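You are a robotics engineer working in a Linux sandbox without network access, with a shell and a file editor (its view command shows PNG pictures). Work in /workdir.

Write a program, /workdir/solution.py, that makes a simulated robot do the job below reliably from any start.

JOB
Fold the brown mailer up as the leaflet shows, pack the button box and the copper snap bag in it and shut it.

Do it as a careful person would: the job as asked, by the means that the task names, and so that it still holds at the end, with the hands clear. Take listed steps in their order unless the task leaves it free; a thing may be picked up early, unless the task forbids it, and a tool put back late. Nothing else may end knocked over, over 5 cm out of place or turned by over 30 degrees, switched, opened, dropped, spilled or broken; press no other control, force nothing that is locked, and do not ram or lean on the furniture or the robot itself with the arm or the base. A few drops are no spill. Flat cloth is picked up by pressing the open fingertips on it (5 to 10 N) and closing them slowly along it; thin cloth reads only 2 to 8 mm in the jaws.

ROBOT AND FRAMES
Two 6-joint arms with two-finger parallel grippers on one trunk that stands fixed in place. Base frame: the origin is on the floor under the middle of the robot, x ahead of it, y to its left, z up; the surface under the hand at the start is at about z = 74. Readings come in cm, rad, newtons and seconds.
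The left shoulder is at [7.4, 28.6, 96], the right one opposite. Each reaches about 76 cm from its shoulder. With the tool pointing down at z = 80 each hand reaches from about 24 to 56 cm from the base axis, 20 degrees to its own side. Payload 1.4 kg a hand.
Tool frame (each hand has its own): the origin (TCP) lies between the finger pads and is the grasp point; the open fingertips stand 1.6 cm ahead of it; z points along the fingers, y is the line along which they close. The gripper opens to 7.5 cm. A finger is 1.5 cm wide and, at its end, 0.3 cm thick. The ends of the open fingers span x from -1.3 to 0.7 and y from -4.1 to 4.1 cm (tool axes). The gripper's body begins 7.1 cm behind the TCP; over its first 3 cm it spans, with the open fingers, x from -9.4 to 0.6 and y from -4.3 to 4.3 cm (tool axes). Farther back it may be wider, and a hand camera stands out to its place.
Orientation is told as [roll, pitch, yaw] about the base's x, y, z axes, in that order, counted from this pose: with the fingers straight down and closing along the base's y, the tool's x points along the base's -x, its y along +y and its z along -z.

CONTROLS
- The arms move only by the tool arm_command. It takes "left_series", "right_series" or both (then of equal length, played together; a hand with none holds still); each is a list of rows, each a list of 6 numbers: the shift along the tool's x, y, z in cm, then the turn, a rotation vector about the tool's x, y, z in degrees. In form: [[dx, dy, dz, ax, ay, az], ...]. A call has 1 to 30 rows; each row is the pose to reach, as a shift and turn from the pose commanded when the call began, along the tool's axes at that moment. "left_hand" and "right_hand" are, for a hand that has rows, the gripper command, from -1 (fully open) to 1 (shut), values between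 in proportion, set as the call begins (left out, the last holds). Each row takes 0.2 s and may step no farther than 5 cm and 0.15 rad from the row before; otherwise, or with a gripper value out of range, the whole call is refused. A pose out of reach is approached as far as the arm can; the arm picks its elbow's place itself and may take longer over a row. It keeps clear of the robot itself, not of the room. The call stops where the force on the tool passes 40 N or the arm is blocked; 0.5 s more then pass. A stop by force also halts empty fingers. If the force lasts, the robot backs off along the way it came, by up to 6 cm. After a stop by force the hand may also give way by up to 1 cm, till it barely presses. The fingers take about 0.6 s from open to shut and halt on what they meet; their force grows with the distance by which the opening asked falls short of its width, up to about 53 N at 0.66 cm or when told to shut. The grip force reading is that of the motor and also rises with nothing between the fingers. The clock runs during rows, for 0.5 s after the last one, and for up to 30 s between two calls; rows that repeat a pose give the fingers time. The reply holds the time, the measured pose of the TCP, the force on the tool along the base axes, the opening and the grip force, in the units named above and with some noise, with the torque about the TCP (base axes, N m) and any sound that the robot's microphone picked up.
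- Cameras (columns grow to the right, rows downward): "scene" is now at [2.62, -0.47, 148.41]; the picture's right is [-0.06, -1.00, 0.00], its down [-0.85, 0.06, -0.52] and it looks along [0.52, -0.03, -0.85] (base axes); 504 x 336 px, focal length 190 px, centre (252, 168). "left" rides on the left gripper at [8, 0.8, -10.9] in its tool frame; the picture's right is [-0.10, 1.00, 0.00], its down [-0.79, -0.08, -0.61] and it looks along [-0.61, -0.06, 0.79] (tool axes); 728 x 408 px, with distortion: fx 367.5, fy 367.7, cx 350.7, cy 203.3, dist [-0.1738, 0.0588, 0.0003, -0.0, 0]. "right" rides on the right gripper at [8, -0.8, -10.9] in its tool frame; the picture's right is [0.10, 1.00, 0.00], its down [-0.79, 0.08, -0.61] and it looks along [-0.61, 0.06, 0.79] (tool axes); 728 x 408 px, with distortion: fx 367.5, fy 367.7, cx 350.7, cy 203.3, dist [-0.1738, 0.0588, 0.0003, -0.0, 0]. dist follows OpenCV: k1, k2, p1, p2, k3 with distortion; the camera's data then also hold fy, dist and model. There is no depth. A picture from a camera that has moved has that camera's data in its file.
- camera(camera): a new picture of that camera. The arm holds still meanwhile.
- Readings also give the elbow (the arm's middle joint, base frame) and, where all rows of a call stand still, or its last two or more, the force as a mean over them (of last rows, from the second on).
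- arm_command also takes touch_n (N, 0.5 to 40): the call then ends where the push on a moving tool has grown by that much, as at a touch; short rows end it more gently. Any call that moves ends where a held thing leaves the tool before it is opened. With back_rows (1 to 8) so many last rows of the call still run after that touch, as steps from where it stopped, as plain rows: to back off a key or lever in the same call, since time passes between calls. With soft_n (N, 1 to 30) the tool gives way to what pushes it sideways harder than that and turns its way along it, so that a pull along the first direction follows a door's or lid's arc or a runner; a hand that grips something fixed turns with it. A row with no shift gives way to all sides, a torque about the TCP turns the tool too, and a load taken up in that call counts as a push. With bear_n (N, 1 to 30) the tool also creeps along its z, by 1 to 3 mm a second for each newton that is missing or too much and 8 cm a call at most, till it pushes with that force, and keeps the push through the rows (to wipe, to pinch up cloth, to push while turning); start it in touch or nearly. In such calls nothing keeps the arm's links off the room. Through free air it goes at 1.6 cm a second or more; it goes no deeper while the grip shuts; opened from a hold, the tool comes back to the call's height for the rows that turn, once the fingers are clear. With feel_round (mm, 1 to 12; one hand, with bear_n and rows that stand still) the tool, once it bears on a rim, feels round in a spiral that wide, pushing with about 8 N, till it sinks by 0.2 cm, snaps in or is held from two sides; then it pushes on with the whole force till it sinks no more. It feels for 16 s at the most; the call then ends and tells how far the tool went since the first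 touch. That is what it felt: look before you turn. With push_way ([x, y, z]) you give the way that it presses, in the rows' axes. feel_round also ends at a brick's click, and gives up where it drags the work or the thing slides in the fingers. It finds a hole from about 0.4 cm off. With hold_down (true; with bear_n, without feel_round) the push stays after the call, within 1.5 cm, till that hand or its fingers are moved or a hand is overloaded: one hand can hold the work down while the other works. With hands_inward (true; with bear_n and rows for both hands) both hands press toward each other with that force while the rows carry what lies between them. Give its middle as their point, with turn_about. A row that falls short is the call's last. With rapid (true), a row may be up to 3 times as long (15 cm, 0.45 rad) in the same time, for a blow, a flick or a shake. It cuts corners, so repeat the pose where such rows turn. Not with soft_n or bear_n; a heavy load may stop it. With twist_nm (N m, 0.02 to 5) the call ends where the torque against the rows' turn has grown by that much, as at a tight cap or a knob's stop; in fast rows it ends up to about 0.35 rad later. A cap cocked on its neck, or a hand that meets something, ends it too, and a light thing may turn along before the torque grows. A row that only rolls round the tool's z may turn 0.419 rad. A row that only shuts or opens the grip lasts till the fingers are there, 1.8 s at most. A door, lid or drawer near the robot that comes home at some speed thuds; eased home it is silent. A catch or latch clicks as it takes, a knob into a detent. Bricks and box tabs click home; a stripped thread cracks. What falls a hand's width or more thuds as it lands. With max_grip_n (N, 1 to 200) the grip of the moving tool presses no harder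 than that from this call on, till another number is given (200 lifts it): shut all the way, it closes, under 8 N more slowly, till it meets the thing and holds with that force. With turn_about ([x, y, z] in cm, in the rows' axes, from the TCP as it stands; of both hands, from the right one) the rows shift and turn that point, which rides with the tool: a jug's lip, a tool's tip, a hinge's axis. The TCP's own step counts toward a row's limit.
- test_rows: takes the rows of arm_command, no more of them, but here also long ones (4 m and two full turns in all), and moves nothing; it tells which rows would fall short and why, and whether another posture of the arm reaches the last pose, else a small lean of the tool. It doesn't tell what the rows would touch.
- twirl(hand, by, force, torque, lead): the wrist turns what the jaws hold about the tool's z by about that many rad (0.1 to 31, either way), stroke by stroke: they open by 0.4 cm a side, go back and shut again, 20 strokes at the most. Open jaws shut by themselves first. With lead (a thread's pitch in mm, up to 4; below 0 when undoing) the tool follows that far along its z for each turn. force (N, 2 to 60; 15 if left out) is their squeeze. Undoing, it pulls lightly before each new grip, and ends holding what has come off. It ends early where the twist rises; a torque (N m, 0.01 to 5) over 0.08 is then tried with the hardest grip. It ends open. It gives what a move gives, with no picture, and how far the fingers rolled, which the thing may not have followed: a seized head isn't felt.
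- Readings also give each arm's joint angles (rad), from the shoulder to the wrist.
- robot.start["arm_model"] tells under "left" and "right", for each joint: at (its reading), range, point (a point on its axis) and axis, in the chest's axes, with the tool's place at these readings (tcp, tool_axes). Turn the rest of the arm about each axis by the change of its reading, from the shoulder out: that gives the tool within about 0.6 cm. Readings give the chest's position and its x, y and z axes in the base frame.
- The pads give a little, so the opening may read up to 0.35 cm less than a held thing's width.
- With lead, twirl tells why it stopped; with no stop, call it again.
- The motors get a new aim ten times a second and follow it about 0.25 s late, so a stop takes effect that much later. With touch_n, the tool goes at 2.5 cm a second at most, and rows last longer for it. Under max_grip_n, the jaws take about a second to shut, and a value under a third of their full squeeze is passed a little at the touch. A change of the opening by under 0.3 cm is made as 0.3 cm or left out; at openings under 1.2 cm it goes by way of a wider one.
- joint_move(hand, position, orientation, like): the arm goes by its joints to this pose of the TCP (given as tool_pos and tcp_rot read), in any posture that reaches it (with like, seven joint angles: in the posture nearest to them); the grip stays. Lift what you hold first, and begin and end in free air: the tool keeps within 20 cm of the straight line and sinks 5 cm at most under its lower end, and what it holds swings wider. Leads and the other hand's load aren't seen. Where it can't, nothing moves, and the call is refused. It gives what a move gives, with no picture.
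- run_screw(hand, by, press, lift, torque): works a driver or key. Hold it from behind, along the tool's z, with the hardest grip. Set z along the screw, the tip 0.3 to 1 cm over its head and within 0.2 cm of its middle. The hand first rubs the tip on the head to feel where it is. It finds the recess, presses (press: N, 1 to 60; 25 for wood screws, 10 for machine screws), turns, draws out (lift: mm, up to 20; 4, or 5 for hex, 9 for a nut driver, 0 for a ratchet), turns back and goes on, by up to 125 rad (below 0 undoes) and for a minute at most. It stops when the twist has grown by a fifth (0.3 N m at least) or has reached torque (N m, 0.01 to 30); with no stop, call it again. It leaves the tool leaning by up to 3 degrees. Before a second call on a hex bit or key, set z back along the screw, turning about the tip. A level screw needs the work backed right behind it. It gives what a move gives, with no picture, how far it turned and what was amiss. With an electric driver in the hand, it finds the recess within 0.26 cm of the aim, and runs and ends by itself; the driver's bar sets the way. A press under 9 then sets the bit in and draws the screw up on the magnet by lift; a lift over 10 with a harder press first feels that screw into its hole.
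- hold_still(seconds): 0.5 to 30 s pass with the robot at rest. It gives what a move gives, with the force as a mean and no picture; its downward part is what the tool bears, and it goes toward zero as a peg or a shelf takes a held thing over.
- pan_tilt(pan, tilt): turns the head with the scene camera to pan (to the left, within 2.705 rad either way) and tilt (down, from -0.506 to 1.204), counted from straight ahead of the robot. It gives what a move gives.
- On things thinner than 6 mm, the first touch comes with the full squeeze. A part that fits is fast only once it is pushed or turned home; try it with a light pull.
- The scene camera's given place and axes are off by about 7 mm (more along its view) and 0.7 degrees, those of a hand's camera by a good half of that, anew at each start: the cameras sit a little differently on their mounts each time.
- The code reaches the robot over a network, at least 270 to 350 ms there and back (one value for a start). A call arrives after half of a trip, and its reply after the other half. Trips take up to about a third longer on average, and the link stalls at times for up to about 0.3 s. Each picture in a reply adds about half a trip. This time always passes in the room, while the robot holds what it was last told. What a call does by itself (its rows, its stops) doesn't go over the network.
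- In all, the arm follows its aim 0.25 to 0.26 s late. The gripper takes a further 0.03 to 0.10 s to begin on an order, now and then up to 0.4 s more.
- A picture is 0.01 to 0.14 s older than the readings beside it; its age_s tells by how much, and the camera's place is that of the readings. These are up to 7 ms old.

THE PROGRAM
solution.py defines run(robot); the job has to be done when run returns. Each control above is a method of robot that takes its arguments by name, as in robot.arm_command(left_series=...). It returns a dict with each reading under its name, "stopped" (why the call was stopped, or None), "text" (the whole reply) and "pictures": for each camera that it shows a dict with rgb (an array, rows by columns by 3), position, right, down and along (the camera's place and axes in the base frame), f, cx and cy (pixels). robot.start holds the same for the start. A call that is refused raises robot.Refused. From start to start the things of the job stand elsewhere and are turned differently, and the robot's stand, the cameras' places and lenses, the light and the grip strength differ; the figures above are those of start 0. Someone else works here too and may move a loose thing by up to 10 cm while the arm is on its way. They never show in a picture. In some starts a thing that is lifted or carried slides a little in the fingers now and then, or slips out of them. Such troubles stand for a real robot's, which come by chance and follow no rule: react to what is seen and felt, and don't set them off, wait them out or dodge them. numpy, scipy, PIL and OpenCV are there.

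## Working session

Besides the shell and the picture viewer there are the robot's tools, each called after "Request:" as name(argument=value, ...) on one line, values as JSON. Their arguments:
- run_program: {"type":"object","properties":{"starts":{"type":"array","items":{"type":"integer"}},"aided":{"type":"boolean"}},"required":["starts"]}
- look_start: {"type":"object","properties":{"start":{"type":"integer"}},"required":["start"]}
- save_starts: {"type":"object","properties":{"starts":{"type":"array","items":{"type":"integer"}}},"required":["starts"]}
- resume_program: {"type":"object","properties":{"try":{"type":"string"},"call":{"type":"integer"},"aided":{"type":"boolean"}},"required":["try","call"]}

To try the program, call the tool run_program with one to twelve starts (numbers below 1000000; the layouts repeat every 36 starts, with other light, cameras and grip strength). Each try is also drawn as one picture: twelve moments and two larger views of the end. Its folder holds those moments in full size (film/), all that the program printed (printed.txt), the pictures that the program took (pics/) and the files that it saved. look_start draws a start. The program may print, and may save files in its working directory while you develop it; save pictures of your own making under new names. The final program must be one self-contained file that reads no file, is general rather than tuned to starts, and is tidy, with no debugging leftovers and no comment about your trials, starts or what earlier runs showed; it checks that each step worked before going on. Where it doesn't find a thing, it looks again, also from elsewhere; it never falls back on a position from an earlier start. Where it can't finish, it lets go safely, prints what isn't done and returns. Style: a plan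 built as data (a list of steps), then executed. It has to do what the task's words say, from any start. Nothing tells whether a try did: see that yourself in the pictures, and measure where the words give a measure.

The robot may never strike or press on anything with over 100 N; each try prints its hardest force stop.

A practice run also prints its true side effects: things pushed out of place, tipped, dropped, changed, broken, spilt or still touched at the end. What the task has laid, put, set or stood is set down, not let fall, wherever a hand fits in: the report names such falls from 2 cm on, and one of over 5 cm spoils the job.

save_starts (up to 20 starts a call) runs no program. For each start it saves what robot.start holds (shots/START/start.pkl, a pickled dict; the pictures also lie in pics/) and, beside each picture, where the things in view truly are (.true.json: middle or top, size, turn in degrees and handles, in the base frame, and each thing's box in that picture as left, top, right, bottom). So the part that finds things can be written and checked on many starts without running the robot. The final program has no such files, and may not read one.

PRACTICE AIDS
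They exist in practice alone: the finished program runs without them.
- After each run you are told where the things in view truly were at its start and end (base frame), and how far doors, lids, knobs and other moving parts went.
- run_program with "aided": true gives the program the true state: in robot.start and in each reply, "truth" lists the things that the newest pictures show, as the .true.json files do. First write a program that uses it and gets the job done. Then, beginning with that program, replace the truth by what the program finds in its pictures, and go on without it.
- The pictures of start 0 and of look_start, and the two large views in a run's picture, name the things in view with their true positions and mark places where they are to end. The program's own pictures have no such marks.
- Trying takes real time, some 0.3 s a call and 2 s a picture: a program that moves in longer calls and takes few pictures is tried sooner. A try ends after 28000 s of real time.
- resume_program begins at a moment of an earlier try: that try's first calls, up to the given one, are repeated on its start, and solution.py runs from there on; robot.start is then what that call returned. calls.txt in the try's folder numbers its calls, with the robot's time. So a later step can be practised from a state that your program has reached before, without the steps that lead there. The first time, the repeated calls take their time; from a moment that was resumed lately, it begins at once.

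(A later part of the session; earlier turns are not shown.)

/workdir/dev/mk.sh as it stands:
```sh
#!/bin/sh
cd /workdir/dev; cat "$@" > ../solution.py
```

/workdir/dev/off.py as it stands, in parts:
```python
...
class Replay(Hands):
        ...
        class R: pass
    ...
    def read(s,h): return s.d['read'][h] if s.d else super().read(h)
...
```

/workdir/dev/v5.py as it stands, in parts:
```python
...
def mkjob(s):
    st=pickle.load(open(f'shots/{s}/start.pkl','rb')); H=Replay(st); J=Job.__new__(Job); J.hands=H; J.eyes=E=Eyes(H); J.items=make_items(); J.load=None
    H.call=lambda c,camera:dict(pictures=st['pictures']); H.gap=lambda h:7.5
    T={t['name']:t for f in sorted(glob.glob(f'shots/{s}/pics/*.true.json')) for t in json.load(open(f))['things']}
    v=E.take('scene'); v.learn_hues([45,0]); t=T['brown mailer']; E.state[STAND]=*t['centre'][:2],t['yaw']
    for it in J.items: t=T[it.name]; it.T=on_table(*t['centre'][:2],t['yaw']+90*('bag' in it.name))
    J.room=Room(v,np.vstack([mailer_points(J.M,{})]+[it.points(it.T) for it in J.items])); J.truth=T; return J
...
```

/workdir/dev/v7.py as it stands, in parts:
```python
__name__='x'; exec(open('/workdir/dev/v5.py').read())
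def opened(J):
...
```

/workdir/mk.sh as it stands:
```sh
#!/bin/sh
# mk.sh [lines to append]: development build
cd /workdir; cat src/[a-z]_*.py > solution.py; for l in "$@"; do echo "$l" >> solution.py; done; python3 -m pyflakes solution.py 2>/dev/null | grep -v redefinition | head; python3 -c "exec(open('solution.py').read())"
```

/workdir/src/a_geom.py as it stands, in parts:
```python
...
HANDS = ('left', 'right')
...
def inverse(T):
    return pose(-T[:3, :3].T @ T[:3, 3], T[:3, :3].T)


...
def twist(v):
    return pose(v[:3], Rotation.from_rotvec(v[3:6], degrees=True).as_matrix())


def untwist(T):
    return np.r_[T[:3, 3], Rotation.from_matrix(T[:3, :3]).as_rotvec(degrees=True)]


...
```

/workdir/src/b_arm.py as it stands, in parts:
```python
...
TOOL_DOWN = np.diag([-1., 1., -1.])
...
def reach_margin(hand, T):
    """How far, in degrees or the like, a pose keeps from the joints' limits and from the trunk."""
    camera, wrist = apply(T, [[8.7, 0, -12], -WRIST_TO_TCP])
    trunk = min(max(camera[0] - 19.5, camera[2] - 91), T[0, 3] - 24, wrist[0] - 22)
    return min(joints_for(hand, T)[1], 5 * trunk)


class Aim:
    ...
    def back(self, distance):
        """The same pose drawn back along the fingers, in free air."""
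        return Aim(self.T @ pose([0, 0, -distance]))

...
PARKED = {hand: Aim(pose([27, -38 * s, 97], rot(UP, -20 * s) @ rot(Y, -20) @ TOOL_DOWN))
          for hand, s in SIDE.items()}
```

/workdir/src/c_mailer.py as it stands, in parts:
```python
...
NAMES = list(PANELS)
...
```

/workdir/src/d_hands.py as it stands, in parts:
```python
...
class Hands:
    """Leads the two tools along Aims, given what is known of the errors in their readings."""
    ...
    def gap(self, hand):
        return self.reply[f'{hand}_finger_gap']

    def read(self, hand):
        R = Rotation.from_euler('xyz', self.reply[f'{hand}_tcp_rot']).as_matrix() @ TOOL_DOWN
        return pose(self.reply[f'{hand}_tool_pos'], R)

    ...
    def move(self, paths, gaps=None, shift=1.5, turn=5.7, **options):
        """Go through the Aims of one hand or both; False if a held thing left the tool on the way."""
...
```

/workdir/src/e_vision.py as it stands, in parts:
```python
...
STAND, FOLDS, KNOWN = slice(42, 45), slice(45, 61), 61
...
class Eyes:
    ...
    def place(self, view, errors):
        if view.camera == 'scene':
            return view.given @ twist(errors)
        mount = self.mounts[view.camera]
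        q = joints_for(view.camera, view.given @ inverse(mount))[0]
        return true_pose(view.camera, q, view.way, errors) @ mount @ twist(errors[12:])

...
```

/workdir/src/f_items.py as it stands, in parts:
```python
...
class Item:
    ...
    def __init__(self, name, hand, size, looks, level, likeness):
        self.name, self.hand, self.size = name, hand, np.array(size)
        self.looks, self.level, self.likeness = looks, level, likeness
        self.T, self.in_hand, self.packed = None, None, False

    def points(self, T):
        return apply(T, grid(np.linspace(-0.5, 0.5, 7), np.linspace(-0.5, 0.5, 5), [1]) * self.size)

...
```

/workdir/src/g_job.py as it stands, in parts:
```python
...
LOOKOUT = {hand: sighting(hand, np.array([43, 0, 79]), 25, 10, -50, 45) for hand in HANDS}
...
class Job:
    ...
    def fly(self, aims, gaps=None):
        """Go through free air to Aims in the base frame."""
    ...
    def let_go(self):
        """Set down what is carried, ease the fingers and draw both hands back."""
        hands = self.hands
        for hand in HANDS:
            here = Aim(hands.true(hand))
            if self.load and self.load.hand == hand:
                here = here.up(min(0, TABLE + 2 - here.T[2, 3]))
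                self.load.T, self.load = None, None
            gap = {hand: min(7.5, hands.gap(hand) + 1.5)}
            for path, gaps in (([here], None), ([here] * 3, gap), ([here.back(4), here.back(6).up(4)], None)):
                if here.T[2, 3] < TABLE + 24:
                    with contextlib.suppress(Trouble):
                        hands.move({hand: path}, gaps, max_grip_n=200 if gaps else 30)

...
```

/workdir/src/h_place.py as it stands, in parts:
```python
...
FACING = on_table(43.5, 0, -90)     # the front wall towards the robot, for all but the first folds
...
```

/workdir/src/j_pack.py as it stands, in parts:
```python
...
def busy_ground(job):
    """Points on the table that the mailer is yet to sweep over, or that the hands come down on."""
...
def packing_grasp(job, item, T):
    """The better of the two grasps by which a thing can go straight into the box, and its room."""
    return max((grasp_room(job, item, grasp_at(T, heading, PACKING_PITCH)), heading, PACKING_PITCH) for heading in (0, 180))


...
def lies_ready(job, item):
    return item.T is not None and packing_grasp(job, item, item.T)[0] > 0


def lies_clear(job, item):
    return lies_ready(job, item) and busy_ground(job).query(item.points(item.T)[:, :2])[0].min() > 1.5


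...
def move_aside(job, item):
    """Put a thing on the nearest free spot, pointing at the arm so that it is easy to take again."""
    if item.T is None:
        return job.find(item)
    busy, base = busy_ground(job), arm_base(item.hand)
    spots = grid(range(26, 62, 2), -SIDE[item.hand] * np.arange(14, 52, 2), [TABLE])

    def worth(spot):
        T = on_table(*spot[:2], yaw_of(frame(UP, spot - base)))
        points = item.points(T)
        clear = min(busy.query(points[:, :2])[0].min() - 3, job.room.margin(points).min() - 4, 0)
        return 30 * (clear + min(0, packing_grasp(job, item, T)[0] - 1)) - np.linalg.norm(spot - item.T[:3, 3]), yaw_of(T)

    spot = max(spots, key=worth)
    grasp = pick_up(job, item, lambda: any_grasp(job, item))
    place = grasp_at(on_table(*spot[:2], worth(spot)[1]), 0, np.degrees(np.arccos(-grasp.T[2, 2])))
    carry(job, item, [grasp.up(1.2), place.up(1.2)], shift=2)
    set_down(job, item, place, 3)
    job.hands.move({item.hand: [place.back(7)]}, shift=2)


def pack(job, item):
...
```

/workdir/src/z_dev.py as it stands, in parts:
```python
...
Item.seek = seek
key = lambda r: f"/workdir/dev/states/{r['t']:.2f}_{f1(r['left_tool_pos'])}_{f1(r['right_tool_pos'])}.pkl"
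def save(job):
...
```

```bash
cd /workdir; cat > dev/dry.py <<'E'
__name__='x'; exec(open('/workdir/dev/v5.py').read())
class Mock:
    class Refused(Exception): pass
    def __init__(s): s.T={h:PARKED[h].T for h in HANDS}; s.g={h:7.5 for h in HANDS}; s.t=0; s.worst=99; s.hold=None; s.start=s.rep()
    def rep(s):
        r=dict(t=s.t,text='',stopped=None)
        for h in HANDS: r[h+'_tool_pos']=s.T[h][:3,3]; r[h+'_tcp_rot']=Rotation.from_matrix(s.T[h][:3,:3]@TOOL_DOWN).as_euler('xyz'); r[h+'_finger_gap']=s.g[h]
        return r
    def hold_still(s,seconds): s.t+=seconds; return s.rep()
    def arm_command(s,**k):
        for h in HANDS:
            if h+'_series' in k:
                rows=k[h+'_series']; n=len(rows); assert n<=30; P=[np.eye(4)]+[twist(np.array(r)) for r in rows]
                for a,b in zip(P,P[1:]): d=untwist(inverse(a)@b); assert np.linalg.norm(d[:3])<5 and np.linalg.norm(d[3:])<8.59; s.worst=min(s.worst,reach_margin(h,s.T[h]@b))
                s.T[h]=s.T[h]@P[-1]
                if h+'_hand' in k: s.g[h]=max(3.75*(1-k[h+'_hand']),4.8*(k.get('max_grip_n')==18))
        s.t+=.2*n+.8; return s.rep()
for s in map(int,sys.argv[1:]):
    J=mkjob(s); J.room.far=min(J.room.far,J.room.edge+43); R=Mock(); J.hands=Hands(R); J.eyes.take=lambda c:None
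    def setf(**k):
        for n,v in k.items():
            for i,m in enumerate(NAMES[1:]):
                if m.replace(' ','_').endswith(n): J.eyes.state[45+i]=v
    def go(f,*a,**k):
        R.worst=99; t=R.t; c=time.time(); f(J,*a); J.fly(LOOKOUT); print(f.__name__,[getattr(x,'name',x) for x in a if not isinstance(x,np.ndarray)],'margin %.0f t %.0f cpu %.1f'%(R.worst,R.t-t,time.time()-c),J.eyes.state[STAND]); setf(**k)
    for it in J.items:
        it.seek=lambda *a,it=it:(it.T,.9)
        if not lies_clear(J,it): go(move_aside,it); print(it.T[:2,3],lies_clear(J,it))
    go(lay_sideways); go(lift_flap,'tuck',tuck=20); go(lift_flap,'front',front=20); go(raise_front_and_back,front=86,back=86); go(turn_box,FACING)
    go(fold_ears,'left'); go(fold_ears,'right',ear=85); go(crease_side,'right',right_outer=54,right_top=30,right_inner=30); go(roll_side,'right',right_outer=90,right_top=90,right_inner=90)
    go(crease_side,'left',left_outer=54,left_top=30,left_inner=30); go(roll_side,'left',outer=90,top=90,inner=90)
    for it in J.items: go(pack,it)
    go(fold_right_wing_and_tuck,tuck=55,right_wing=90); go(fold_left_wing,wing=90); go(shut_lid,lid=88,tuck=90); go(press_lid); print(R.t)
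E
python3 dev/dry.py 7
```

```text
move_aside ['button box'] margin 12 t 20 cpu 1.0 [ 39.3   2.5 -97. ]
[ 40. -32.] False
lay_sideways [] margin 21 t 15 cpu 0.5 [  37.62    5.73 -146.8 ]
lift_flap ['tuck'] margin 21 t 17 cpu 0.3 [  37.62    5.73 -146.8 ]
lift_flap ['front'] margin -3 t 20 cpu 0.3 [  37.62    5.73 -146.8 ]
raise_front_and_back [] margin -30 t 70 cpu 0.8 [  37.62    5.73 -146.8 ]
turn_box [] margin 3 t 18 cpu 0.3 [ 43.5   0.  -90. ]
fold_ears ['left'] margin 12 t 47 cpu 0.5 [ 43.5   0.  -90. ]
fold_ears ['right'] margin 12 t 47 cpu 0.5 [ 43.5   0.  -90. ]
crease_side ['right'] margin 21 t 34 cpu 0.4 [ 43.5   0.  -90. ]
roll_side ['right'] margin 15 t 36 cpu 0.4 [ 43.5   0.  -90. ]
crease_side ['left'] margin 21 t 34 cpu 0.4 [ 43.5   0.  -90. ]
roll_side ['left'] margin 15 t 36 cpu 0.4 [ 43.5   0.  -90. ]
pack ['button box'] margin 9 t 27 cpu 0.4 [ 43.5   0.  -90. ]
pack ['copper snap bag'] margin 21 t 26 cpu 0.4 [ 43.5   0.  -90. ]
fold_right_wing_and_tuck [] margin 15 t 47 cpu 0.4 [ 43.5   0.  -90. ]
fold_left_wing [] margin 15 t 33 cpu 0.2 [ 43.5   0.  -90. ]
shut_lid [] margin 21 t 25 cpu 0.1 [ 43.5   0.  -90. ]
press_lid [] margin 21 t 13 cpu 0.1 [ 43.5   0.  -90. ]
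565.4000000000002
```

```bash
cd /workdir; python3 - <<'E'
p='/workdir/src/j_pack.py'; s=open(p).read()
s=s.replace("    return lies_ready(job, item) and busy_ground(job).query(item.points(item.T)[:, :2])[0].min() > 1.5","    return item.moved or item.T is not None and busy_ground(job).query(item.points(item.T)[:, :2])[0].min() > 1.5")
s=s.replace("    job.hands.move({item.hand: [place.back(7)]}, shift=2)\n","    job.hands.move({item.hand: [place.back(7)]}, shift=2)\n    item.moved = True\n")
s=s.replace("packing_grasp(job, item, item.T)[0] > 0\n","packing_grasp(job, item, item.T)[0] > -0.5\n")
open(p,'w').write(s)
p='/workdir/src/f_items.py'; s=open(p).read()
s=s.replace("self.T, self.in_hand, self.packed = None, None, False","self.T, self.in_hand, self.moved, self.packed = None, None, False, False")
open(p,'w').write(s)
E
./mk.sh "STOP_STAGE = 2"
```

```text
(no output)
```

Request:
run_program(starts=[7,0,19,24], aided=true)

```text
start 7: the program ran to its end; ended at 221 s after 122 calls; force stops 4, the hardest at 40 N; side effects: none; picture: runs/076_start7/film.png
truly, at the start (base frame, cm): brown mailer middle [39.3, 2.5, 74.1], turned -97.0 degrees; button box middle [40.6, -31.0, 74.9], turned -57.0 degrees; brown mailer inside top [39.7, 2.4, 74.3], turned -97.0 degrees; copper snap bag middle [45.5, 36.6, 74.9], turned 73.0 degrees; brown mailer right front ear middle [30.0, -7.2, 74.1], turned to -0.0 degrees (shut 90.0, open 0.0); brown mailer front wall middle [31.2, 3.5, 74.1], turned to 0.0 degrees (shut 90.0, open 0.0); brown mailer right outer wall middle [37.9, -9.3, 74.1], turned to -0.0 degrees (shut 90.0, open 0.0); brown mailer left front ear middle [32.7, 14.2, 74.1], turned to -0.0 degrees (shut 90.0, open 0.0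); brown mailer right wall top middle [37.4, -12.7, 74.1], turned to -0.0 degrees (shut 90.0, open 0.0); brown mailer right inner wall middle [37.0, -16.0, 74.1], turned to -0.0 degrees (shut 90.0, open 0.0); brown mailer left outer wall middle [40.8, 14.3, 74.1], turned to -0.0 degrees (shut 90.0, open 0.0); brown mailer left wall top middle [41.3, 17.7, 74.1], turned to -0.0 degrees (shut 90.0, open 0.0); brown mailer left inner wall middle [41.7, 20.9, 74.1], turned to -0.0 degrees (shut 90.0, open 0.0); brown mailer right back ear middle [46.0, -9.2, 74.1], turned to 0.0 degrees (shut 90.0, open 0.0); brown mailer left back ear middle [48.7, 12.1, 74.1], turned to 0.0 degrees (shut 90.0, open 0.0); brown mailer back wall middle [47.5, 1.5, 74.1], turned to -0.0 degrees (shut 90.0, open 0.0)
truly, at the end (base frame, cm): brown mailer middle [34.4, 5.4, 74.2], turned -172.0 degrees; button box middle [40.0, -38.0, 74.9], turned -12.0 degrees; brown mailer inside top [34.5, 5.0, 74.3], turned -172.0 degrees; copper snap bag middle [45.5, 36.6, 74.9], turned 73.0 degrees; brown mailer tuck flap middle [37.9, -18.0, 75.3], turned to 25.8 degrees (shut 90.0, open 0.0); brown mailer front wall middle [33.3, 13.5, 74.2], turned to 0.5 degrees (shut 90.0, open 0.0); brown mailer right lid wing middle [27.0, -12.1, 74.2], turned to 0.4 degrees (shut 90.0, open 0.0); brown mailer right front ear middle [22.6, 11.8, 74.2], turned to 0.1 degrees (shut 90.0, open 0.0); brown mailer lid middle [36.8, -10.6, 74.2], turned to -0.0 degrees (shut 90.0, open 0.0); brown mailer left front ear middle [43.9, 15.0, 74.2], turned to 0.1 degrees (shut 90.0, open 0.0); brown mailer right back ear middle [25.0, -4.1, 74.2], turned to 0.2 degrees (shut 90.0, open 0.0); brown mailer right outer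 wall middle [22.7, 3.7, 74.2], turned to 0.4 degrees (shut 90.0, open 0.0); brown mailer back wall middle [35.6, -2.7, 74.2], turned to 0.0 degrees (shut 90.0, open 0.0); brown mailer right wall top middle [19.3, 3.2, 74.2], turned to -0.1 degrees (shut 90.0, open 0.0); brown mailer left lid wing middle [46.6, -9.2, 74.2], turned to 0.4 degrees (shut 90.0, open 0.0); brown mailer left outer wall middle [46.2, 7.1, 74.2], turned to 0.1 degrees (shut 90.0, open 0.0)
truly, parts that move: brown mailer right front ear turns from 90 (shut) to 0 (open) degrees: -0 at the start, -0 to 0.1 on the way, 0.1 at the end; brown mailer front wall turns from 90 (shut) to 0 (open) degrees: 0 at the start, 0 to 0.5 on the way, 0.5 at the end; brown mailer right outer wall turns from 90 (shut) to 0 (open) degrees: -0 at the start, -0.1 to 0.6 on the way, 0.4 at the end; brown mailer left front ear turns from 90 (shut) to 0 (open) degrees: -0 at the start, -0 to 0.1 on the way, 0.1 at the end; brown mailer right wall top turns from 90 (shut) to 0 (open) degrees: -0 at the start, -0.2 to -0 on the way, -0.1 at the end; brown mailer right inner wall turns from 90 (shut) to 0 (open) degrees: -0 at the start, -0 to 0.1 on the way, 0 at the end; brown mailer left outer wall turns from 90 (shut) to 0 (open) degrees: -0 at the start, -0 to 0.1 on the way, 0.1 at the end; brown mailer left wall top turns from 90 (shut) to 0 (open) degrees: -0 at the start, -0 to 0.4 on the way, 0.2 at the end
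[20] edge 25 far 68 M 40.4,2.8,-97.0 G 1.1,0.3,-0.0
Stopped: could not lift the front wall.  Not done: fold the front and back walls up; fold the left ears in; fold the right ears in; roll the right wall in; roll the left wall in; pack the button box; pack the copper snap bag; shut the lid; press the lid home.
last: [122] lift front wall: 0 moved 0.1,0.2,0.0 stopped in row 2 (left hand): the force on the tool passed its limit at 40 N (the readings are from after the stop); the commanded pose is now the measured one t=221

start 0: the program ran to its end; ended at 51 s after 24 calls; force stops 0; side effects: order snaps is still touched; picture: runs/076_start0/film.png
truly, at the start (base frame, cm): brown mailer middle [50.9, -8.9, 74.1], turned 96.0 degrees; button box middle [39.8, -39.4, 74.9], turned 35.0 degrees; brown mailer inside top [50.5, -9.0, 74.3], turned 96.0 degrees; copper snap bag middle [42.7, 19.9, 74.9], turned -64.0 degrees; brown mailer left lid wing middle [35.8, -20.6, 74.1], turned to 0.0 degrees (shut 90.0, open 0.0); brown mailer left back ear middle [44.0, -20.5, 74.1], turned to 0.0 degrees (shut 90.0, open 0.0); brown mailer right lid wing middle [33.6, -0.8, 74.1], turned to 0.0 degrees (shut 90.0, open 0.0); brown mailer lid middle [34.7, -10.7, 74.1], turned to -0.0 degrees (shut 90.0, open 0.0); brown mailer left inner wall middle [52.9, -27.4, 74.1], turned to -0.0 degrees (shut 90.0, open 0.0); brown mailer tuck flap middle [27.1, -11.5, 74.1], turned to -0.0 degrees (shut 90.0, open 0.0); brown mailer left wall top middle [52.5, -24.1, 74.1], turned to -0.0 degrees (shut 90.0, open 0.0); brown mailer left outer wall middle [52.2, -20.7, 74.1], turned to -0.0 degrees (shut 90.0, open 0.0); brown mailer back wall middle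 [42.7, -9.8, 74.1], turned to -0.0 degrees (shut 90.0, open 0.0); brown mailer right back ear middle [41.7, 0.9, 74.1], turned to 0.0 degrees (shut 90.0, open 0.0); brown mailer right wall top middle [49.2, 6.3, 74.1], turned to -0.0 degrees (shut 90.0, open 0.0); brown mailer right inner wall middle [48.8, 9.6, 74.1], turned to -0.0 degrees (shut 90.0, open 0.0)
truly, at the end (base frame, cm): brown mailer middle [50.9, -8.9, 74.1], turned 96.0 degrees; button box middle [39.8, -39.4, 74.9], turned 35.0 degrees; brown mailer inside top [50.5, -9.0, 74.3], turned 96.0 degrees; copper snap bag middle [43.0, 19.3, 75.1]; brown mailer left back ear middle [44.0, -20.5, 74.1], turned to 0.0 degrees (shut 90.0, open 0.0); brown mailer right inner wall middle [48.8, 9.6, 74.1], turned to -0.0 degrees (shut 90.0, open 0.0); brown mailer back wall middle [42.7, -9.8, 74.1], turned to -0.0 degrees (shut 90.0, open 0.0); brown mailer left lid wing middle [35.8, -20.6, 74.1], turned to 0.0 degrees (shut 90.0, open 0.0); brown mailer lid middle [34.7, -10.7, 74.1], turned to -0.0 degrees (shut 90.0, open 0.0); brown mailer right wall top middle [49.2, 6.3, 74.1], turned to -0.0 degrees (shut 90.0, open 0.0); brown mailer left outer wall middle [52.2, -20.7, 74.1], turned to -0.0 degrees (shut 90.0, open 0.0); brown mailer left wall top middle [52.5, -24.1, 74.1], turned to -0.0 degrees (shut 90.0, open 0.0); brown mailer right outer wall middle [49.6, 2.9, 74.1], turned to -0.0 degrees (shut 90.0, open 0.0); brown mailer right back ear middle [41.7, 0.9, 74.1], turned to 0.0 degrees (shut 90.0, open 0.0); brown mailer left inner wall middle [52.9, -27.4, 74.1], turned to -0.0 degrees (shut 90.0, open 0.0); brown mailer tuck flap middle [27.1, -11.5, 74.1], turned to -0.0 degrees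 (shut 90.0, open 0.0)
truly, parts that move: brown mailer left lid wing turns from 90 (shut) to 0 (open) degrees: 0 at the start, 0 to 0 on the way, 0 at the end; brown mailer left back ear turns from 90 (shut) to 0 (open) degrees: 0 at the start, 0 to 0 on the way, 0 at the end; brown mailer right lid wing turns from 90 (shut) to 0 (open) degrees: 0 at the start, 0 to 0 on the way, 0 at the end; brown mailer lid turns from 90 (shut) to 0 (open) degrees: -0 at the start, -0 to -0 on the way, -0 at the end; brown mailer left inner wall turns from 90 (shut) to 0 (open) degrees: -0 at the start, -0 to -0 on the way, -0 at the end; brown mailer tuck flap turns from 90 (shut) to 0 (open) degrees: -0 at the start, -0 to -0 on the way, -0 at the end; brown mailer left wall top turns from 90 (shut) to 0 (open) degrees: -0 at the start, -0 to -0 on the way, -0 at the end; brown mailer left outer wall turns from 90 (shut) to 0 (open) degrees: -0 at the start, -0 to -0 on the way, -0 at the end
[20] edge 21 far 74 M 51.6,-9.3,96.2 G 0.7,-0.4,0.2
~~~~~~~~^^^^^^^^^^^
  File "solution.py", line 1541, in take_step
    step.act()
    ~~~~~~~~^^
  File "solution.py", line 1505, in <lambda>
    return Step(what, lambda: act(job, *arguments), done, changes)
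                              ~~~^^^^^^^^^^^^^^^^^
  File "solution.py", line 1350, in move_aside
    grasp = pick_up(job, item, lambda: any_grasp(job, item))
  File "solution.py", line 1314, in pick_up
    hands.move({hand: [grasp] * 6}, {hand: 0}, max_grip_n=18)
    ~~~~~~~~~~^^^^^^^^^^^^^^^^^^^^^^^^^^^^^^^^^^^^^^^^^^^^^^^
  File "solution.py", line 442, in move
    reply = self.call('arm_command', **options)
  File "solution.py", line 1604, in call
    T = true_item(it)
  File "solution.py", line 1593, in true_item
    return t and D['G'] @ pose(t['centre'], rot(UP, t['yaw'] + 90 * ('bag' in item.name)))
                                                    ~^^^^^^^
KeyError: 'yaw'

last:  t=51

start 19: the program ran to its end; ended at 250 s after 110 calls; force stops 0; side effects: none; picture: runs/076_start19/film.png
truly, at the start (base frame, cm): brown mailer middle [40.4, 11.5, 74.1], turned 138.0 degrees; button box middle [49.1, -15.8, 74.9], turned -52.0 degrees; brown mailer inside top [40.1, 11.2, 74.3], turned 138.0 degrees; copper snap bag middle [24.9, 51.3, 74.9], turned -169.0 degrees; knurled mast rod middle [26.5, -46.0, 81.0], turned -90.0 degrees; teal thread cone middle [36.5, -44.2, 79.6], turned 120.0 degrees; plain mast rod middle [26.5, -51.5, 81.0], turned -90.0 degrees; orange thread cone middle [36.5, -53.5, 79.6], turned -20.0 degrees; purple thread cone middle [46.0, -44.2, 79.6], turned 50.0 degrees; brown mailer right inner wall middle [26.6, 24.0, 74.1], turned to -0.0 degrees (shut 90.0, open 0.0); peg block middle [26.5, -51.0, 75.2], turned -90.0 degrees; brown mailer right wall top middle [29.1, 21.8, 74.1], turned to -0.0 degrees (shut 90.0, open 0.0); brown mailer right front ear middle [37.8, 24.7, 74.1], turned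 to -0.0 degrees (shut 90.0, open 0.0); brown mailer right outer wall middle [31.6, 19.5, 74.1], turned to -0.0 degrees (shut 90.0, open 0.0); black thumb nut middle [26.5, -56.5, 76.1], turned -90.0 degrees; yellow thread cone middle [46.0, -53.5, 79.6], turned -90.0 degrees
truly, at the end (base frame, cm): brown mailer middle [40.0, 7.9, 74.1], turned 170.0 degrees; button box middle [55.5, -17.9, 74.9], turned 13.0 degrees; brown mailer inside top [39.9, 7.5, 74.3], turned 170.0 degrees; copper snap bag middle [24.9, 51.3, 74.9], turned -169.0 degrees; brown mailer tuck flap middle [39.0, 2.4, 92.8], turned to 15.2 degrees (shut 90.0, open 0.0); brown mailer right lid wing middle [29.2, 4.0, 85.2], turned to -0.0 degrees (shut 90.0, open 0.0); brown mailer lid middle [39.0, 2.2, 85.2], turned to -0.6 degrees (shut 90.0, open 0.0); brown mailer right front ear middle [30.5, 15.5, 77.0], turned to -13.5 degrees (shut 90.0, open 0.0); brown mailer front wall middle [40.9, 13.1, 77.2], turned to 88.8 degrees (shut 90.0, open 0.0); brown mailer right back ear middle [28.5, 4.2, 77.0], turned to -11.0 degrees (shut 90.0, open 0.0); brown mailer right outer wall middle [28.3, 10.0, 74.2], turned to 0.0 degrees (shut 90.0, open 0.0); brown mailer right wall top middle [25.0, 10.6, 74.2], turned to 0.0 degrees (shut 90.0, open 0.0); brown mailer right inner wall middle [21.7, 11.2, 74.2], turned to -0.0 degrees (shut 90.0, open 0.0); brown mailer left lid wing middle [48.7, 0.5, 85.2], turned to -0.1 degrees (shut 90.0, open 0.0); brown mailer back wall middle [39.1, 2.7, 77.2], turned to 86.8 degrees (shut 90.0, open 0.0); brown mailer left front ear middle [51.5, 11.7, 77.0], turned to -13.5 degrees (shut 90.0, open 0.0)
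truly, parts that move: brown mailer right inner wall turns from 90 (shut) to 0 (open) degrees: -0 at the start, -0 to -0 on the way, -0 at the end; brown mailer right wall top turns from 90 (shut) to 0 (open) degrees: -0 at the start, -0 to -0 on the way, 0 at the end; brown mailer right front ear turns from 90 (shut) to 0 (open) degrees: -0 at the start, -28.4 to -0 on the way, -13.5 at the end; brown mailer right outer wall turns from 90 (shut) to 0 (open) degrees: -0 at the start, -0 to 0.4 on the way, 0 at the end; brown mailer tuck flap turns from 90 (shut) to 0 (open) degrees: -0 at the start, -0 to 22.8 on the way, 15.2 at the end; brown mailer left lid wing turns from 90 (shut) to 0 (open) degrees: 0 at the start, -0.1 to 0.1 on the way, -0.1 at the end; brown mailer lid turns from 90 (shut) to 0 (open) degrees: -0 at the start, -10.4 to 10.1 on the way, -0.6 at the end; brown mailer right back ear turns from 90 (shut) to 0 (open) degrees: 0 at the start, -23.9 to 0.2 on the way, -11 at the end
[20] edge 20 far 62 M 40.5,11.7,137.8 G 0.1,0.2,-0.2
last: [110] fold front and back wa: 89 87 -1 15 moved -0.0,-0.0,1.0  t=250

start 24: the program ran to its end; ended at 88 s after 44 calls; force stops 0; side effects: none; picture: runs/076_start24/film.png
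truly, at the start (base frame, cm): brown mailer middle [45.8, -5.1, 74.1], turned -87.0 degrees; button box middle [59.3, -34.9, 74.9], turned 127.0 degrees; brown mailer inside top [46.2, -5.1, 74.3], turned -87.0 degrees; copper snap bag middle [69.8, 17.9, 74.9], turned -75.0 degrees; knurled mast rod middle [41.5, -61.0, 81.0], turned -90.0 degrees; plain mast rod middle [41.5, -66.5, 81.0], turned -90.0 degrees; peg block middle [41.5, -66.0, 75.2], turned -90.0 degrees; teal thread cone middle [51.5, -59.2, 79.6], turned 120.0 degrees; black thumb nut middle [41.5, -71.5, 76.1], turned -90.0 degrees; orange thread cone middle [51.5, -68.5, 79.6], turned -20.0 degrees; purple thread cone middle [61.0, -59.2, 79.6], turned 50.0 degrees; yellow thread cone middle [61.0, -68.5, 79.6], turned -90.0 degrees; brown mailer left inner wall middle [44.8, 13.4, 74.1], turned to -0.0 degrees (shut 90.0, open 0.0); brown mailer right inner wall middle [46.7, -23.7, 74.1], turned to -0.0 degrees (shut 90.0, open 0.0); brown mailer left wall top middle [45.0, 10.2, 74.1], turned to -0.0 degrees (shut 90.0, open 0.0); brown mailer right wall top middle [46.6, -20.4, 74.1], turned to -0.0 degrees (shut 90.0, open 0.0)
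truly, at the end (base frame, cm): brown mailer middle [51.4, -1.0, 74.2], turned -49.0 degrees; button box middle [59.3, -34.9, 74.9], turned 127.0 degrees; brown mailer inside top [51.7, -0.8, 74.3], turned -49.0 degrees; copper snap bag middle [70.4, 21.3, 74.9], turned -124.0 degrees; brown mailer left back ear middle [50.4, 12.4, 74.2], turned to 0.0 degrees (shut 90.0, open 0.0); brown mailer back wall middle [57.6, 4.3, 74.1], turned to 0.0 degrees (shut 90.0, open 0.0); brown mailer left lid wing middle [57.2, 17.1, 74.2], turned to 0.0 degrees (shut 90.0, open 0.0); brown mailer left outer wall middle [43.6, 8.0, 74.2], turned to 0.0 degrees (shut 90.0, open 0.0); brown mailer left wall top middle [41.4, 10.5, 74.2], turned to -0.1 degrees (shut 90.0, open 0.0); brown mailer lid middle [63.7, 9.6, 74.2], turned to 0.0 degrees (shut 90.0, open 0.0); brown mailer front wall middle [45.2, -6.4, 74.2], turned to 0.0 degrees (shut 90.0, open 0.0); brown mailer left inner wall middle [39.2, 13.0, 74.1], turned to 0.1 degrees (shut 90.0, open 0.0); brown mailer right front ear middle [52.3, -14.4, 74.2], turned to 0.0 degrees (shut 90.0, open 0.0); brown mailer left front ear middle [38.3, 1.8, 74.2], turned to 0.0 degrees (shut 90.0, open 0.0); brown mailer tuck flap middle [69.5, 14.6, 74.2], turned to 0.0 degrees (shut 90.0, open 0.0); brown mailer right back ear middle [64.5, -3.9, 74.2], turned to 0.0 degrees (shut 90.0, open 0.0)
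truly, parts that move: brown mailer left inner wall turns from 90 (shut) to 0 (open) degrees: -0 at the start, -0 to 0.1 on the way, 0.1 at the end; brown mailer right inner wall turns from 90 (shut) to 0 (open) degrees: -0 at the start, -0 to -0 on the way, -0 at the end; brown mailer left wall top turns from 90 (shut) to 0 (open) degrees: -0 at the start, -0.1 to -0 on the way, -0.1 at the end; brown mailer right wall top turns from 90 (shut) to 0 (open) degrees: -0 at the start, -0 to 0.4 on the way, 0.4 at the end; brown mailer left front ear turns from 90 (shut) to 0 (open) degrees: -0 at the start, -0 to -0 on the way, 0 at the end; brown mailer right front ear turns from 90 (shut) to 0 (open) degrees: -0 at the start, -0 to -0 on the way, 0 at the end; brown mailer right outer wall turns from 90 (shut) to 0 (open) degrees: -0 at the start, -0 to -0 on the way, -0 at the end; brown mailer front wall turns from 90 (shut) to 0 (open) degrees: 0 at the start, 0 to 0 on the way, 0 at the end
[20] edge 34 far 77 M 45.0,-5.4,-87.2 G -0.8,-0.3,-0.2
Stopped: could not move the copper snap bag out of the way.  Not done: lay the blank sideways; fold the front and back walls up; fold the left ears in; fold the right ears in; roll the right wall in; roll the left wall in; pack the button box; pack the copper snap bag; shut the lid; press the lid home.
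last: [44] move copper snap bag o:   the copper snap bag is out of reach t=88
```

```bash
cd /workdir; for s in 7 24; do echo "== $s"; cut -c1-170 runs/076_start$s/log.txt | sed -n '8,75p' | grep -v "^[0-9]* [0-9]* hold_still | *$"; done; cat runs/076_start19/steps.txt; grep seek runs/076_start{0,19}/log.txt
```

```text
== 7
11 21 l19 -8.9,-5.0,14.4 g7.5 r19 10.6,-2.4,14.5 g7.5 |  
14 26 l14 -11.3,-6.9,12.4 g7.5 r14 13.4,-3.9,12.7 g7.5 |  
17 31 l12 -8.6,1.4,9.1 g7.5 r12 8.9,3.2,9.1 g7.5 |  
20 34 hold_still | M=40.4,2.8,-97.0 box=41.7,-30.7,74.9,-57.0 bag=46.6,36.9,74.9,163.0 
# move the button box out of the way
21 38 r14 32.6,3.9,7.6 g7.5 |  
   seek button box right 0.86 42.0,-31.0 -58 off 0.3,-0.3 -1
23 41 r7 33.1,5.6,0.4 g7.5 |  
24 45 r6 33.3,5.7,0.6 g4.5 | box=41.8,-30.7,74.9,-57.0 
25 48 r9 39.3,7.3,2.1 g4.5 | box=41.5,-37.8,75.9,-12.0 
26 49 r2 40.2,5.9,0.6 g4.5 | box=41.1,-37.7,74.9,-12.0 
27 51 r3 40.1,6.7,1.1 g7.5 |  
28 52 r4 39.7,2.4,6.7 g7.5 |  
> [29] move button box out of:    cpu 1.4
# lay the blank sideways
30 59 l22 -16.2,-7.5,4.3 g0.0 r22 9.3,22.8,3.1 g0.0 |  
31 62 l11 -12.6,-3.1,0.6 g0.0 r11 8.7,21.7,0.2 g0.0 | M=40.5,2.7,-97.0 
32 69 l30 -10.4,9.8,0.3 g0.0 r30 18.1,-7.4,1.0 g0.0 | M=41.9,1.5,-135.0 
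33 71 l6 -15.3,-7.6,5.4 g0.0 r6 10.1,23.0,5.5 g0.0 | M=41.0,0.7,-135.0 
34 74 l10 9.3,-13.0,26.8 g0.0 r10 8.1,24.9,27.1 g0.0 |  
> [38] lay blank sideways:  moved 1.6,5.8,45.0  cpu 0.7
# lay the blank sideways
39 80 l13 -0.4,-12.1,2.8 g0.0 r13 -11.0,24.1,3.8 g0.0 |  
40 83 l11 -0.6,-7.5,0.9 g0.0 r11 -8.5,21.4,0.2 g0.0 |  
41 87 l15 -8.2,-12.1,0.4 g0.0 r15 7.4,13.1,0.7 g0.0 | M=33.1,3.6,-165.0 
42 89 l6 0.6,-13.0,5.5 g0.0 r6 -9.3,22.9,5.4 g0.0 | M=32.9,3.9,-165.0 
43 92 l9 8.0,-12.8,27.1 g0.0 r9 8.7,25.0,26.8 g0.0 |  
> [47] lay blank sideways:  moved 5.5,0.7,15.0  cpu 0.7
# lay the blank sideways
48 98 l9 -0.7,-12.7,3.0 g0.0 r9 -11.0,22.8,3.1 g0.0 |  
49 101 l11 -1.5,-8.4,0.5 g0.0 r11 -8.7,21.6,0.3 g0.0 | M=33.1,3.8,-166.0 
50 104 l15 -7.8,-9.8,0.4 g0.0 r15 -8.3,21.2,0.4 g0.0 | M=35.4,5.1,-172.0 
51 106 l6 0.6,-13.1,5.5 g0.0 r6 -9.2,22.8,5.4 g0.0 | M=35.5,5.6,-172.0 
52 109 l9 8.3,-12.9,26.9 g0.0 r9 8.7,25.1,26.7 g0.0 |  
> [56] lay blank sideways:  moved 2.5,0.0,8.0  cpu 0.7
# lift the tuck flap
57 114 r8 1.9,24.1,1.2 g7.5 |  
58 117 r8 2.6,23.8,0.1 g7.4 |  
59 118 r2 3.0,23.5,0.4 g7.0 | M=35.5,5.4,-172.0 
60 121 r11 3.0,23.3,2.9 g4.9 | tu=7 M=35.6,5.3,-172.0 
61 122 r3 2.8,23.6,3.3 g7.5 | M=35.6,5.2,-172.0 
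62 125 r8 2.3,22.6,7.5 g7.5 |  
63 127 l9 2.2,-13.4,26.3 g0.0 r9 8.7,22.7,26.9 g0.0 |  
> [67] lift tuck flap: 7 moved -0.0,0.4,0.0  cpu 0.3
# lift the tuck flap
68 132 r8 1.7,24.3,2.0 g7.5 |  
69 135 r8 2.5,23.6,0.1 g7.5 |  
70 136 r2 2.8,23.2,0.4 g6.9 |  
71 139 r12 2.9,23.6,3.6 g5.0 | tu=50 M=35.6,6.1,-172.0 
72 141 r4 2.9,23.6,3.8 g7.5 | tu=26 
73 144 r9 1.9,22.2,7.5 g7.5 |  
74 146 l9 2.2,-13.8,26.4 g0.0 r9 8.8,22.3,27.0 g0.0 |  
> [78] lift tuck flap: 26 moved -0.1,-0.9,0.0  cpu 0.4
# lift the front wall
79 153 l13 3.0,-8.3,1.4 g7.4 |  
80 155 l8 4.0,-8.2,-0.1 g7.4 |  
81 156 l2 4.6,-7.9,0.3 g6.8 | Rou=1 stopped in row 2 (left hand): the force on the tool passed its limit at 40 N (the readings are from after the stop); the commanded pos
82 158 l1 4.4,-8.0,0.1 g6.8 |  
83 159 l3 4.4,-8.0,0.1 g7.5 | Rou=0 M=35.6,6.0,-172.0 
84 161 l7 4.9,-8.7,10.7 g7.5 |  
85 165 l13 3.5,-12.6,27.0 g0.0 r13 7.6,24.0,26.1 g0.0 |  
== 24
11 22 l19 -10.5,-6.5,14.5 g7.5 r19 9.1,-7.4,14.5 g7.5 |  
14 29 l21 -13.1,-7.8,12.6 g7.5 r21 11.8,-8.8,12.3 g7.5 |  
17 34 l12 -9.3,-0.3,8.8 g7.5 r12 8.4,-0.8,9.1 g7.5 |  
20 37 hold_still | M=45.0,-5.4,-87.0 box=58.4,-35.2,74.9,127.0 bag=69.1,17.5,74.9,15.0 
# lay the blank sideways
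21 43 l27 -10.3,24.2,5.3 g0.0 r27 16.1,-7.2,4.3 g0.0 |  
22 46 l11 -8.7,21.8,0.1 g0.0 r11 12.6,-3.4,0.9 g0.0 |  
23 53 l30 -20.1,-6.2,0.9 g0.0 r30 7.0,15.3,0.8 g0.0 | M=50.9,-1.6,-49.0 bag=69.8,20.9,74.9,-34.0 
24 55 l6 -10.3,23.1,5.3 g0.0 r6 15.4,-7.5,5.5 g0.0 | M=50.6,-1.3,-49.0 bag=69.7,20.9,74.9,-34.0 
25 59 l12 -16.2,24.7,26.9 g0.0 r12 -18.4,-12.8,27.0 g0.0 |  
> [29] lay blank sideways:  moved -0.6,6.5,-49.2  cpu 0.8
# move the copper snap bag out of the way
30 66 l13 -2.5,23.9,4.9 g7.5 |  
   seek copper snap bag left 0.47 68.5,21.7 79 off -1.2,0.7 113
32 68 l1 -3.0,21.6,5.6 g7.5 |  
33 69 l3 -3.0,21.5,5.6 g7.5 |  
34 71 l7 -4.9,17.3,13.7 g7.5 |  
> [35] move copper snap bag o:   the copper snap bag is out of reach cpu 0.7
# move the copper snap bag out of the way
36 74 l1 -4.6,17.4,13.3 g7.5 |  
37 76 l3 -4.5,17.4,13.4 g7.5 |  
38 78 l7 -6.7,13.3,21.7 g7.5 |  
> [39] move copper snap bag o:   the copper snap bag is out of reach cpu 0.7
# move the copper snap bag out of the way
40 81 l1 -6.1,13.5,21.5 g7.5 |  
41 83 l3 -6.2,13.4,21.4 g7.5 |  
42 85 l7 -8.2,9.1,29.6 g7.5 |  
> [43] move copper snap bag o:   the copper snap bag is out of reach cpu 0.7
# move the copper snap bag out of the way
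> [44] move copper snap bag o:   the copper snap bag is out of reach cpu 0.6
[29] move button box out of:   
[38] lay blank sideways:  moved -2.3,-2.6,-21.2 
[47] lay blank sideways:  moved -2.3,-2.5,-12.2 
[56] lay blank sideways:  moved -2.0,-2.7,-11.2 
[67] lift tuck flap: 17 moved -0.0,0.1,-0.0 
[78] lift front wall: 9 moved -0.1,-0.1,-0.0 
[89] lift front wall: 22 moved -0.0,0.2,-0.0 
[110] fold front and back wa: 89 87 -1 15 moved -0.0,-0.0,1.0 
runs/076_start0/log.txt:   seek button box scene 0.84 40.0,-39.5 32 off 0.2,-0.1 -3
runs/076_start0/log.txt:   seek copper snap bag scene 0.57 42.0,20.0 30 off -0.7,0.1 4
runs/076_start0/log.txt:   seek copper snap bag left 0.53 43.0,19.5 26 off -0.3,0.0 -0
runs/076_start19/log.txt:   seek button box scene 0.91 49.0,-15.5 -49 off -0.1,0.3 3
runs/076_start19/log.txt:   seek copper snap bag scene 0.68 24.0,51.0 -79 off -0.9,-0.3 0
runs/076_start19/log.txt:   seek button box right 0.85 49.5,-16.0 -52 off 0.3,-0.4 0
```

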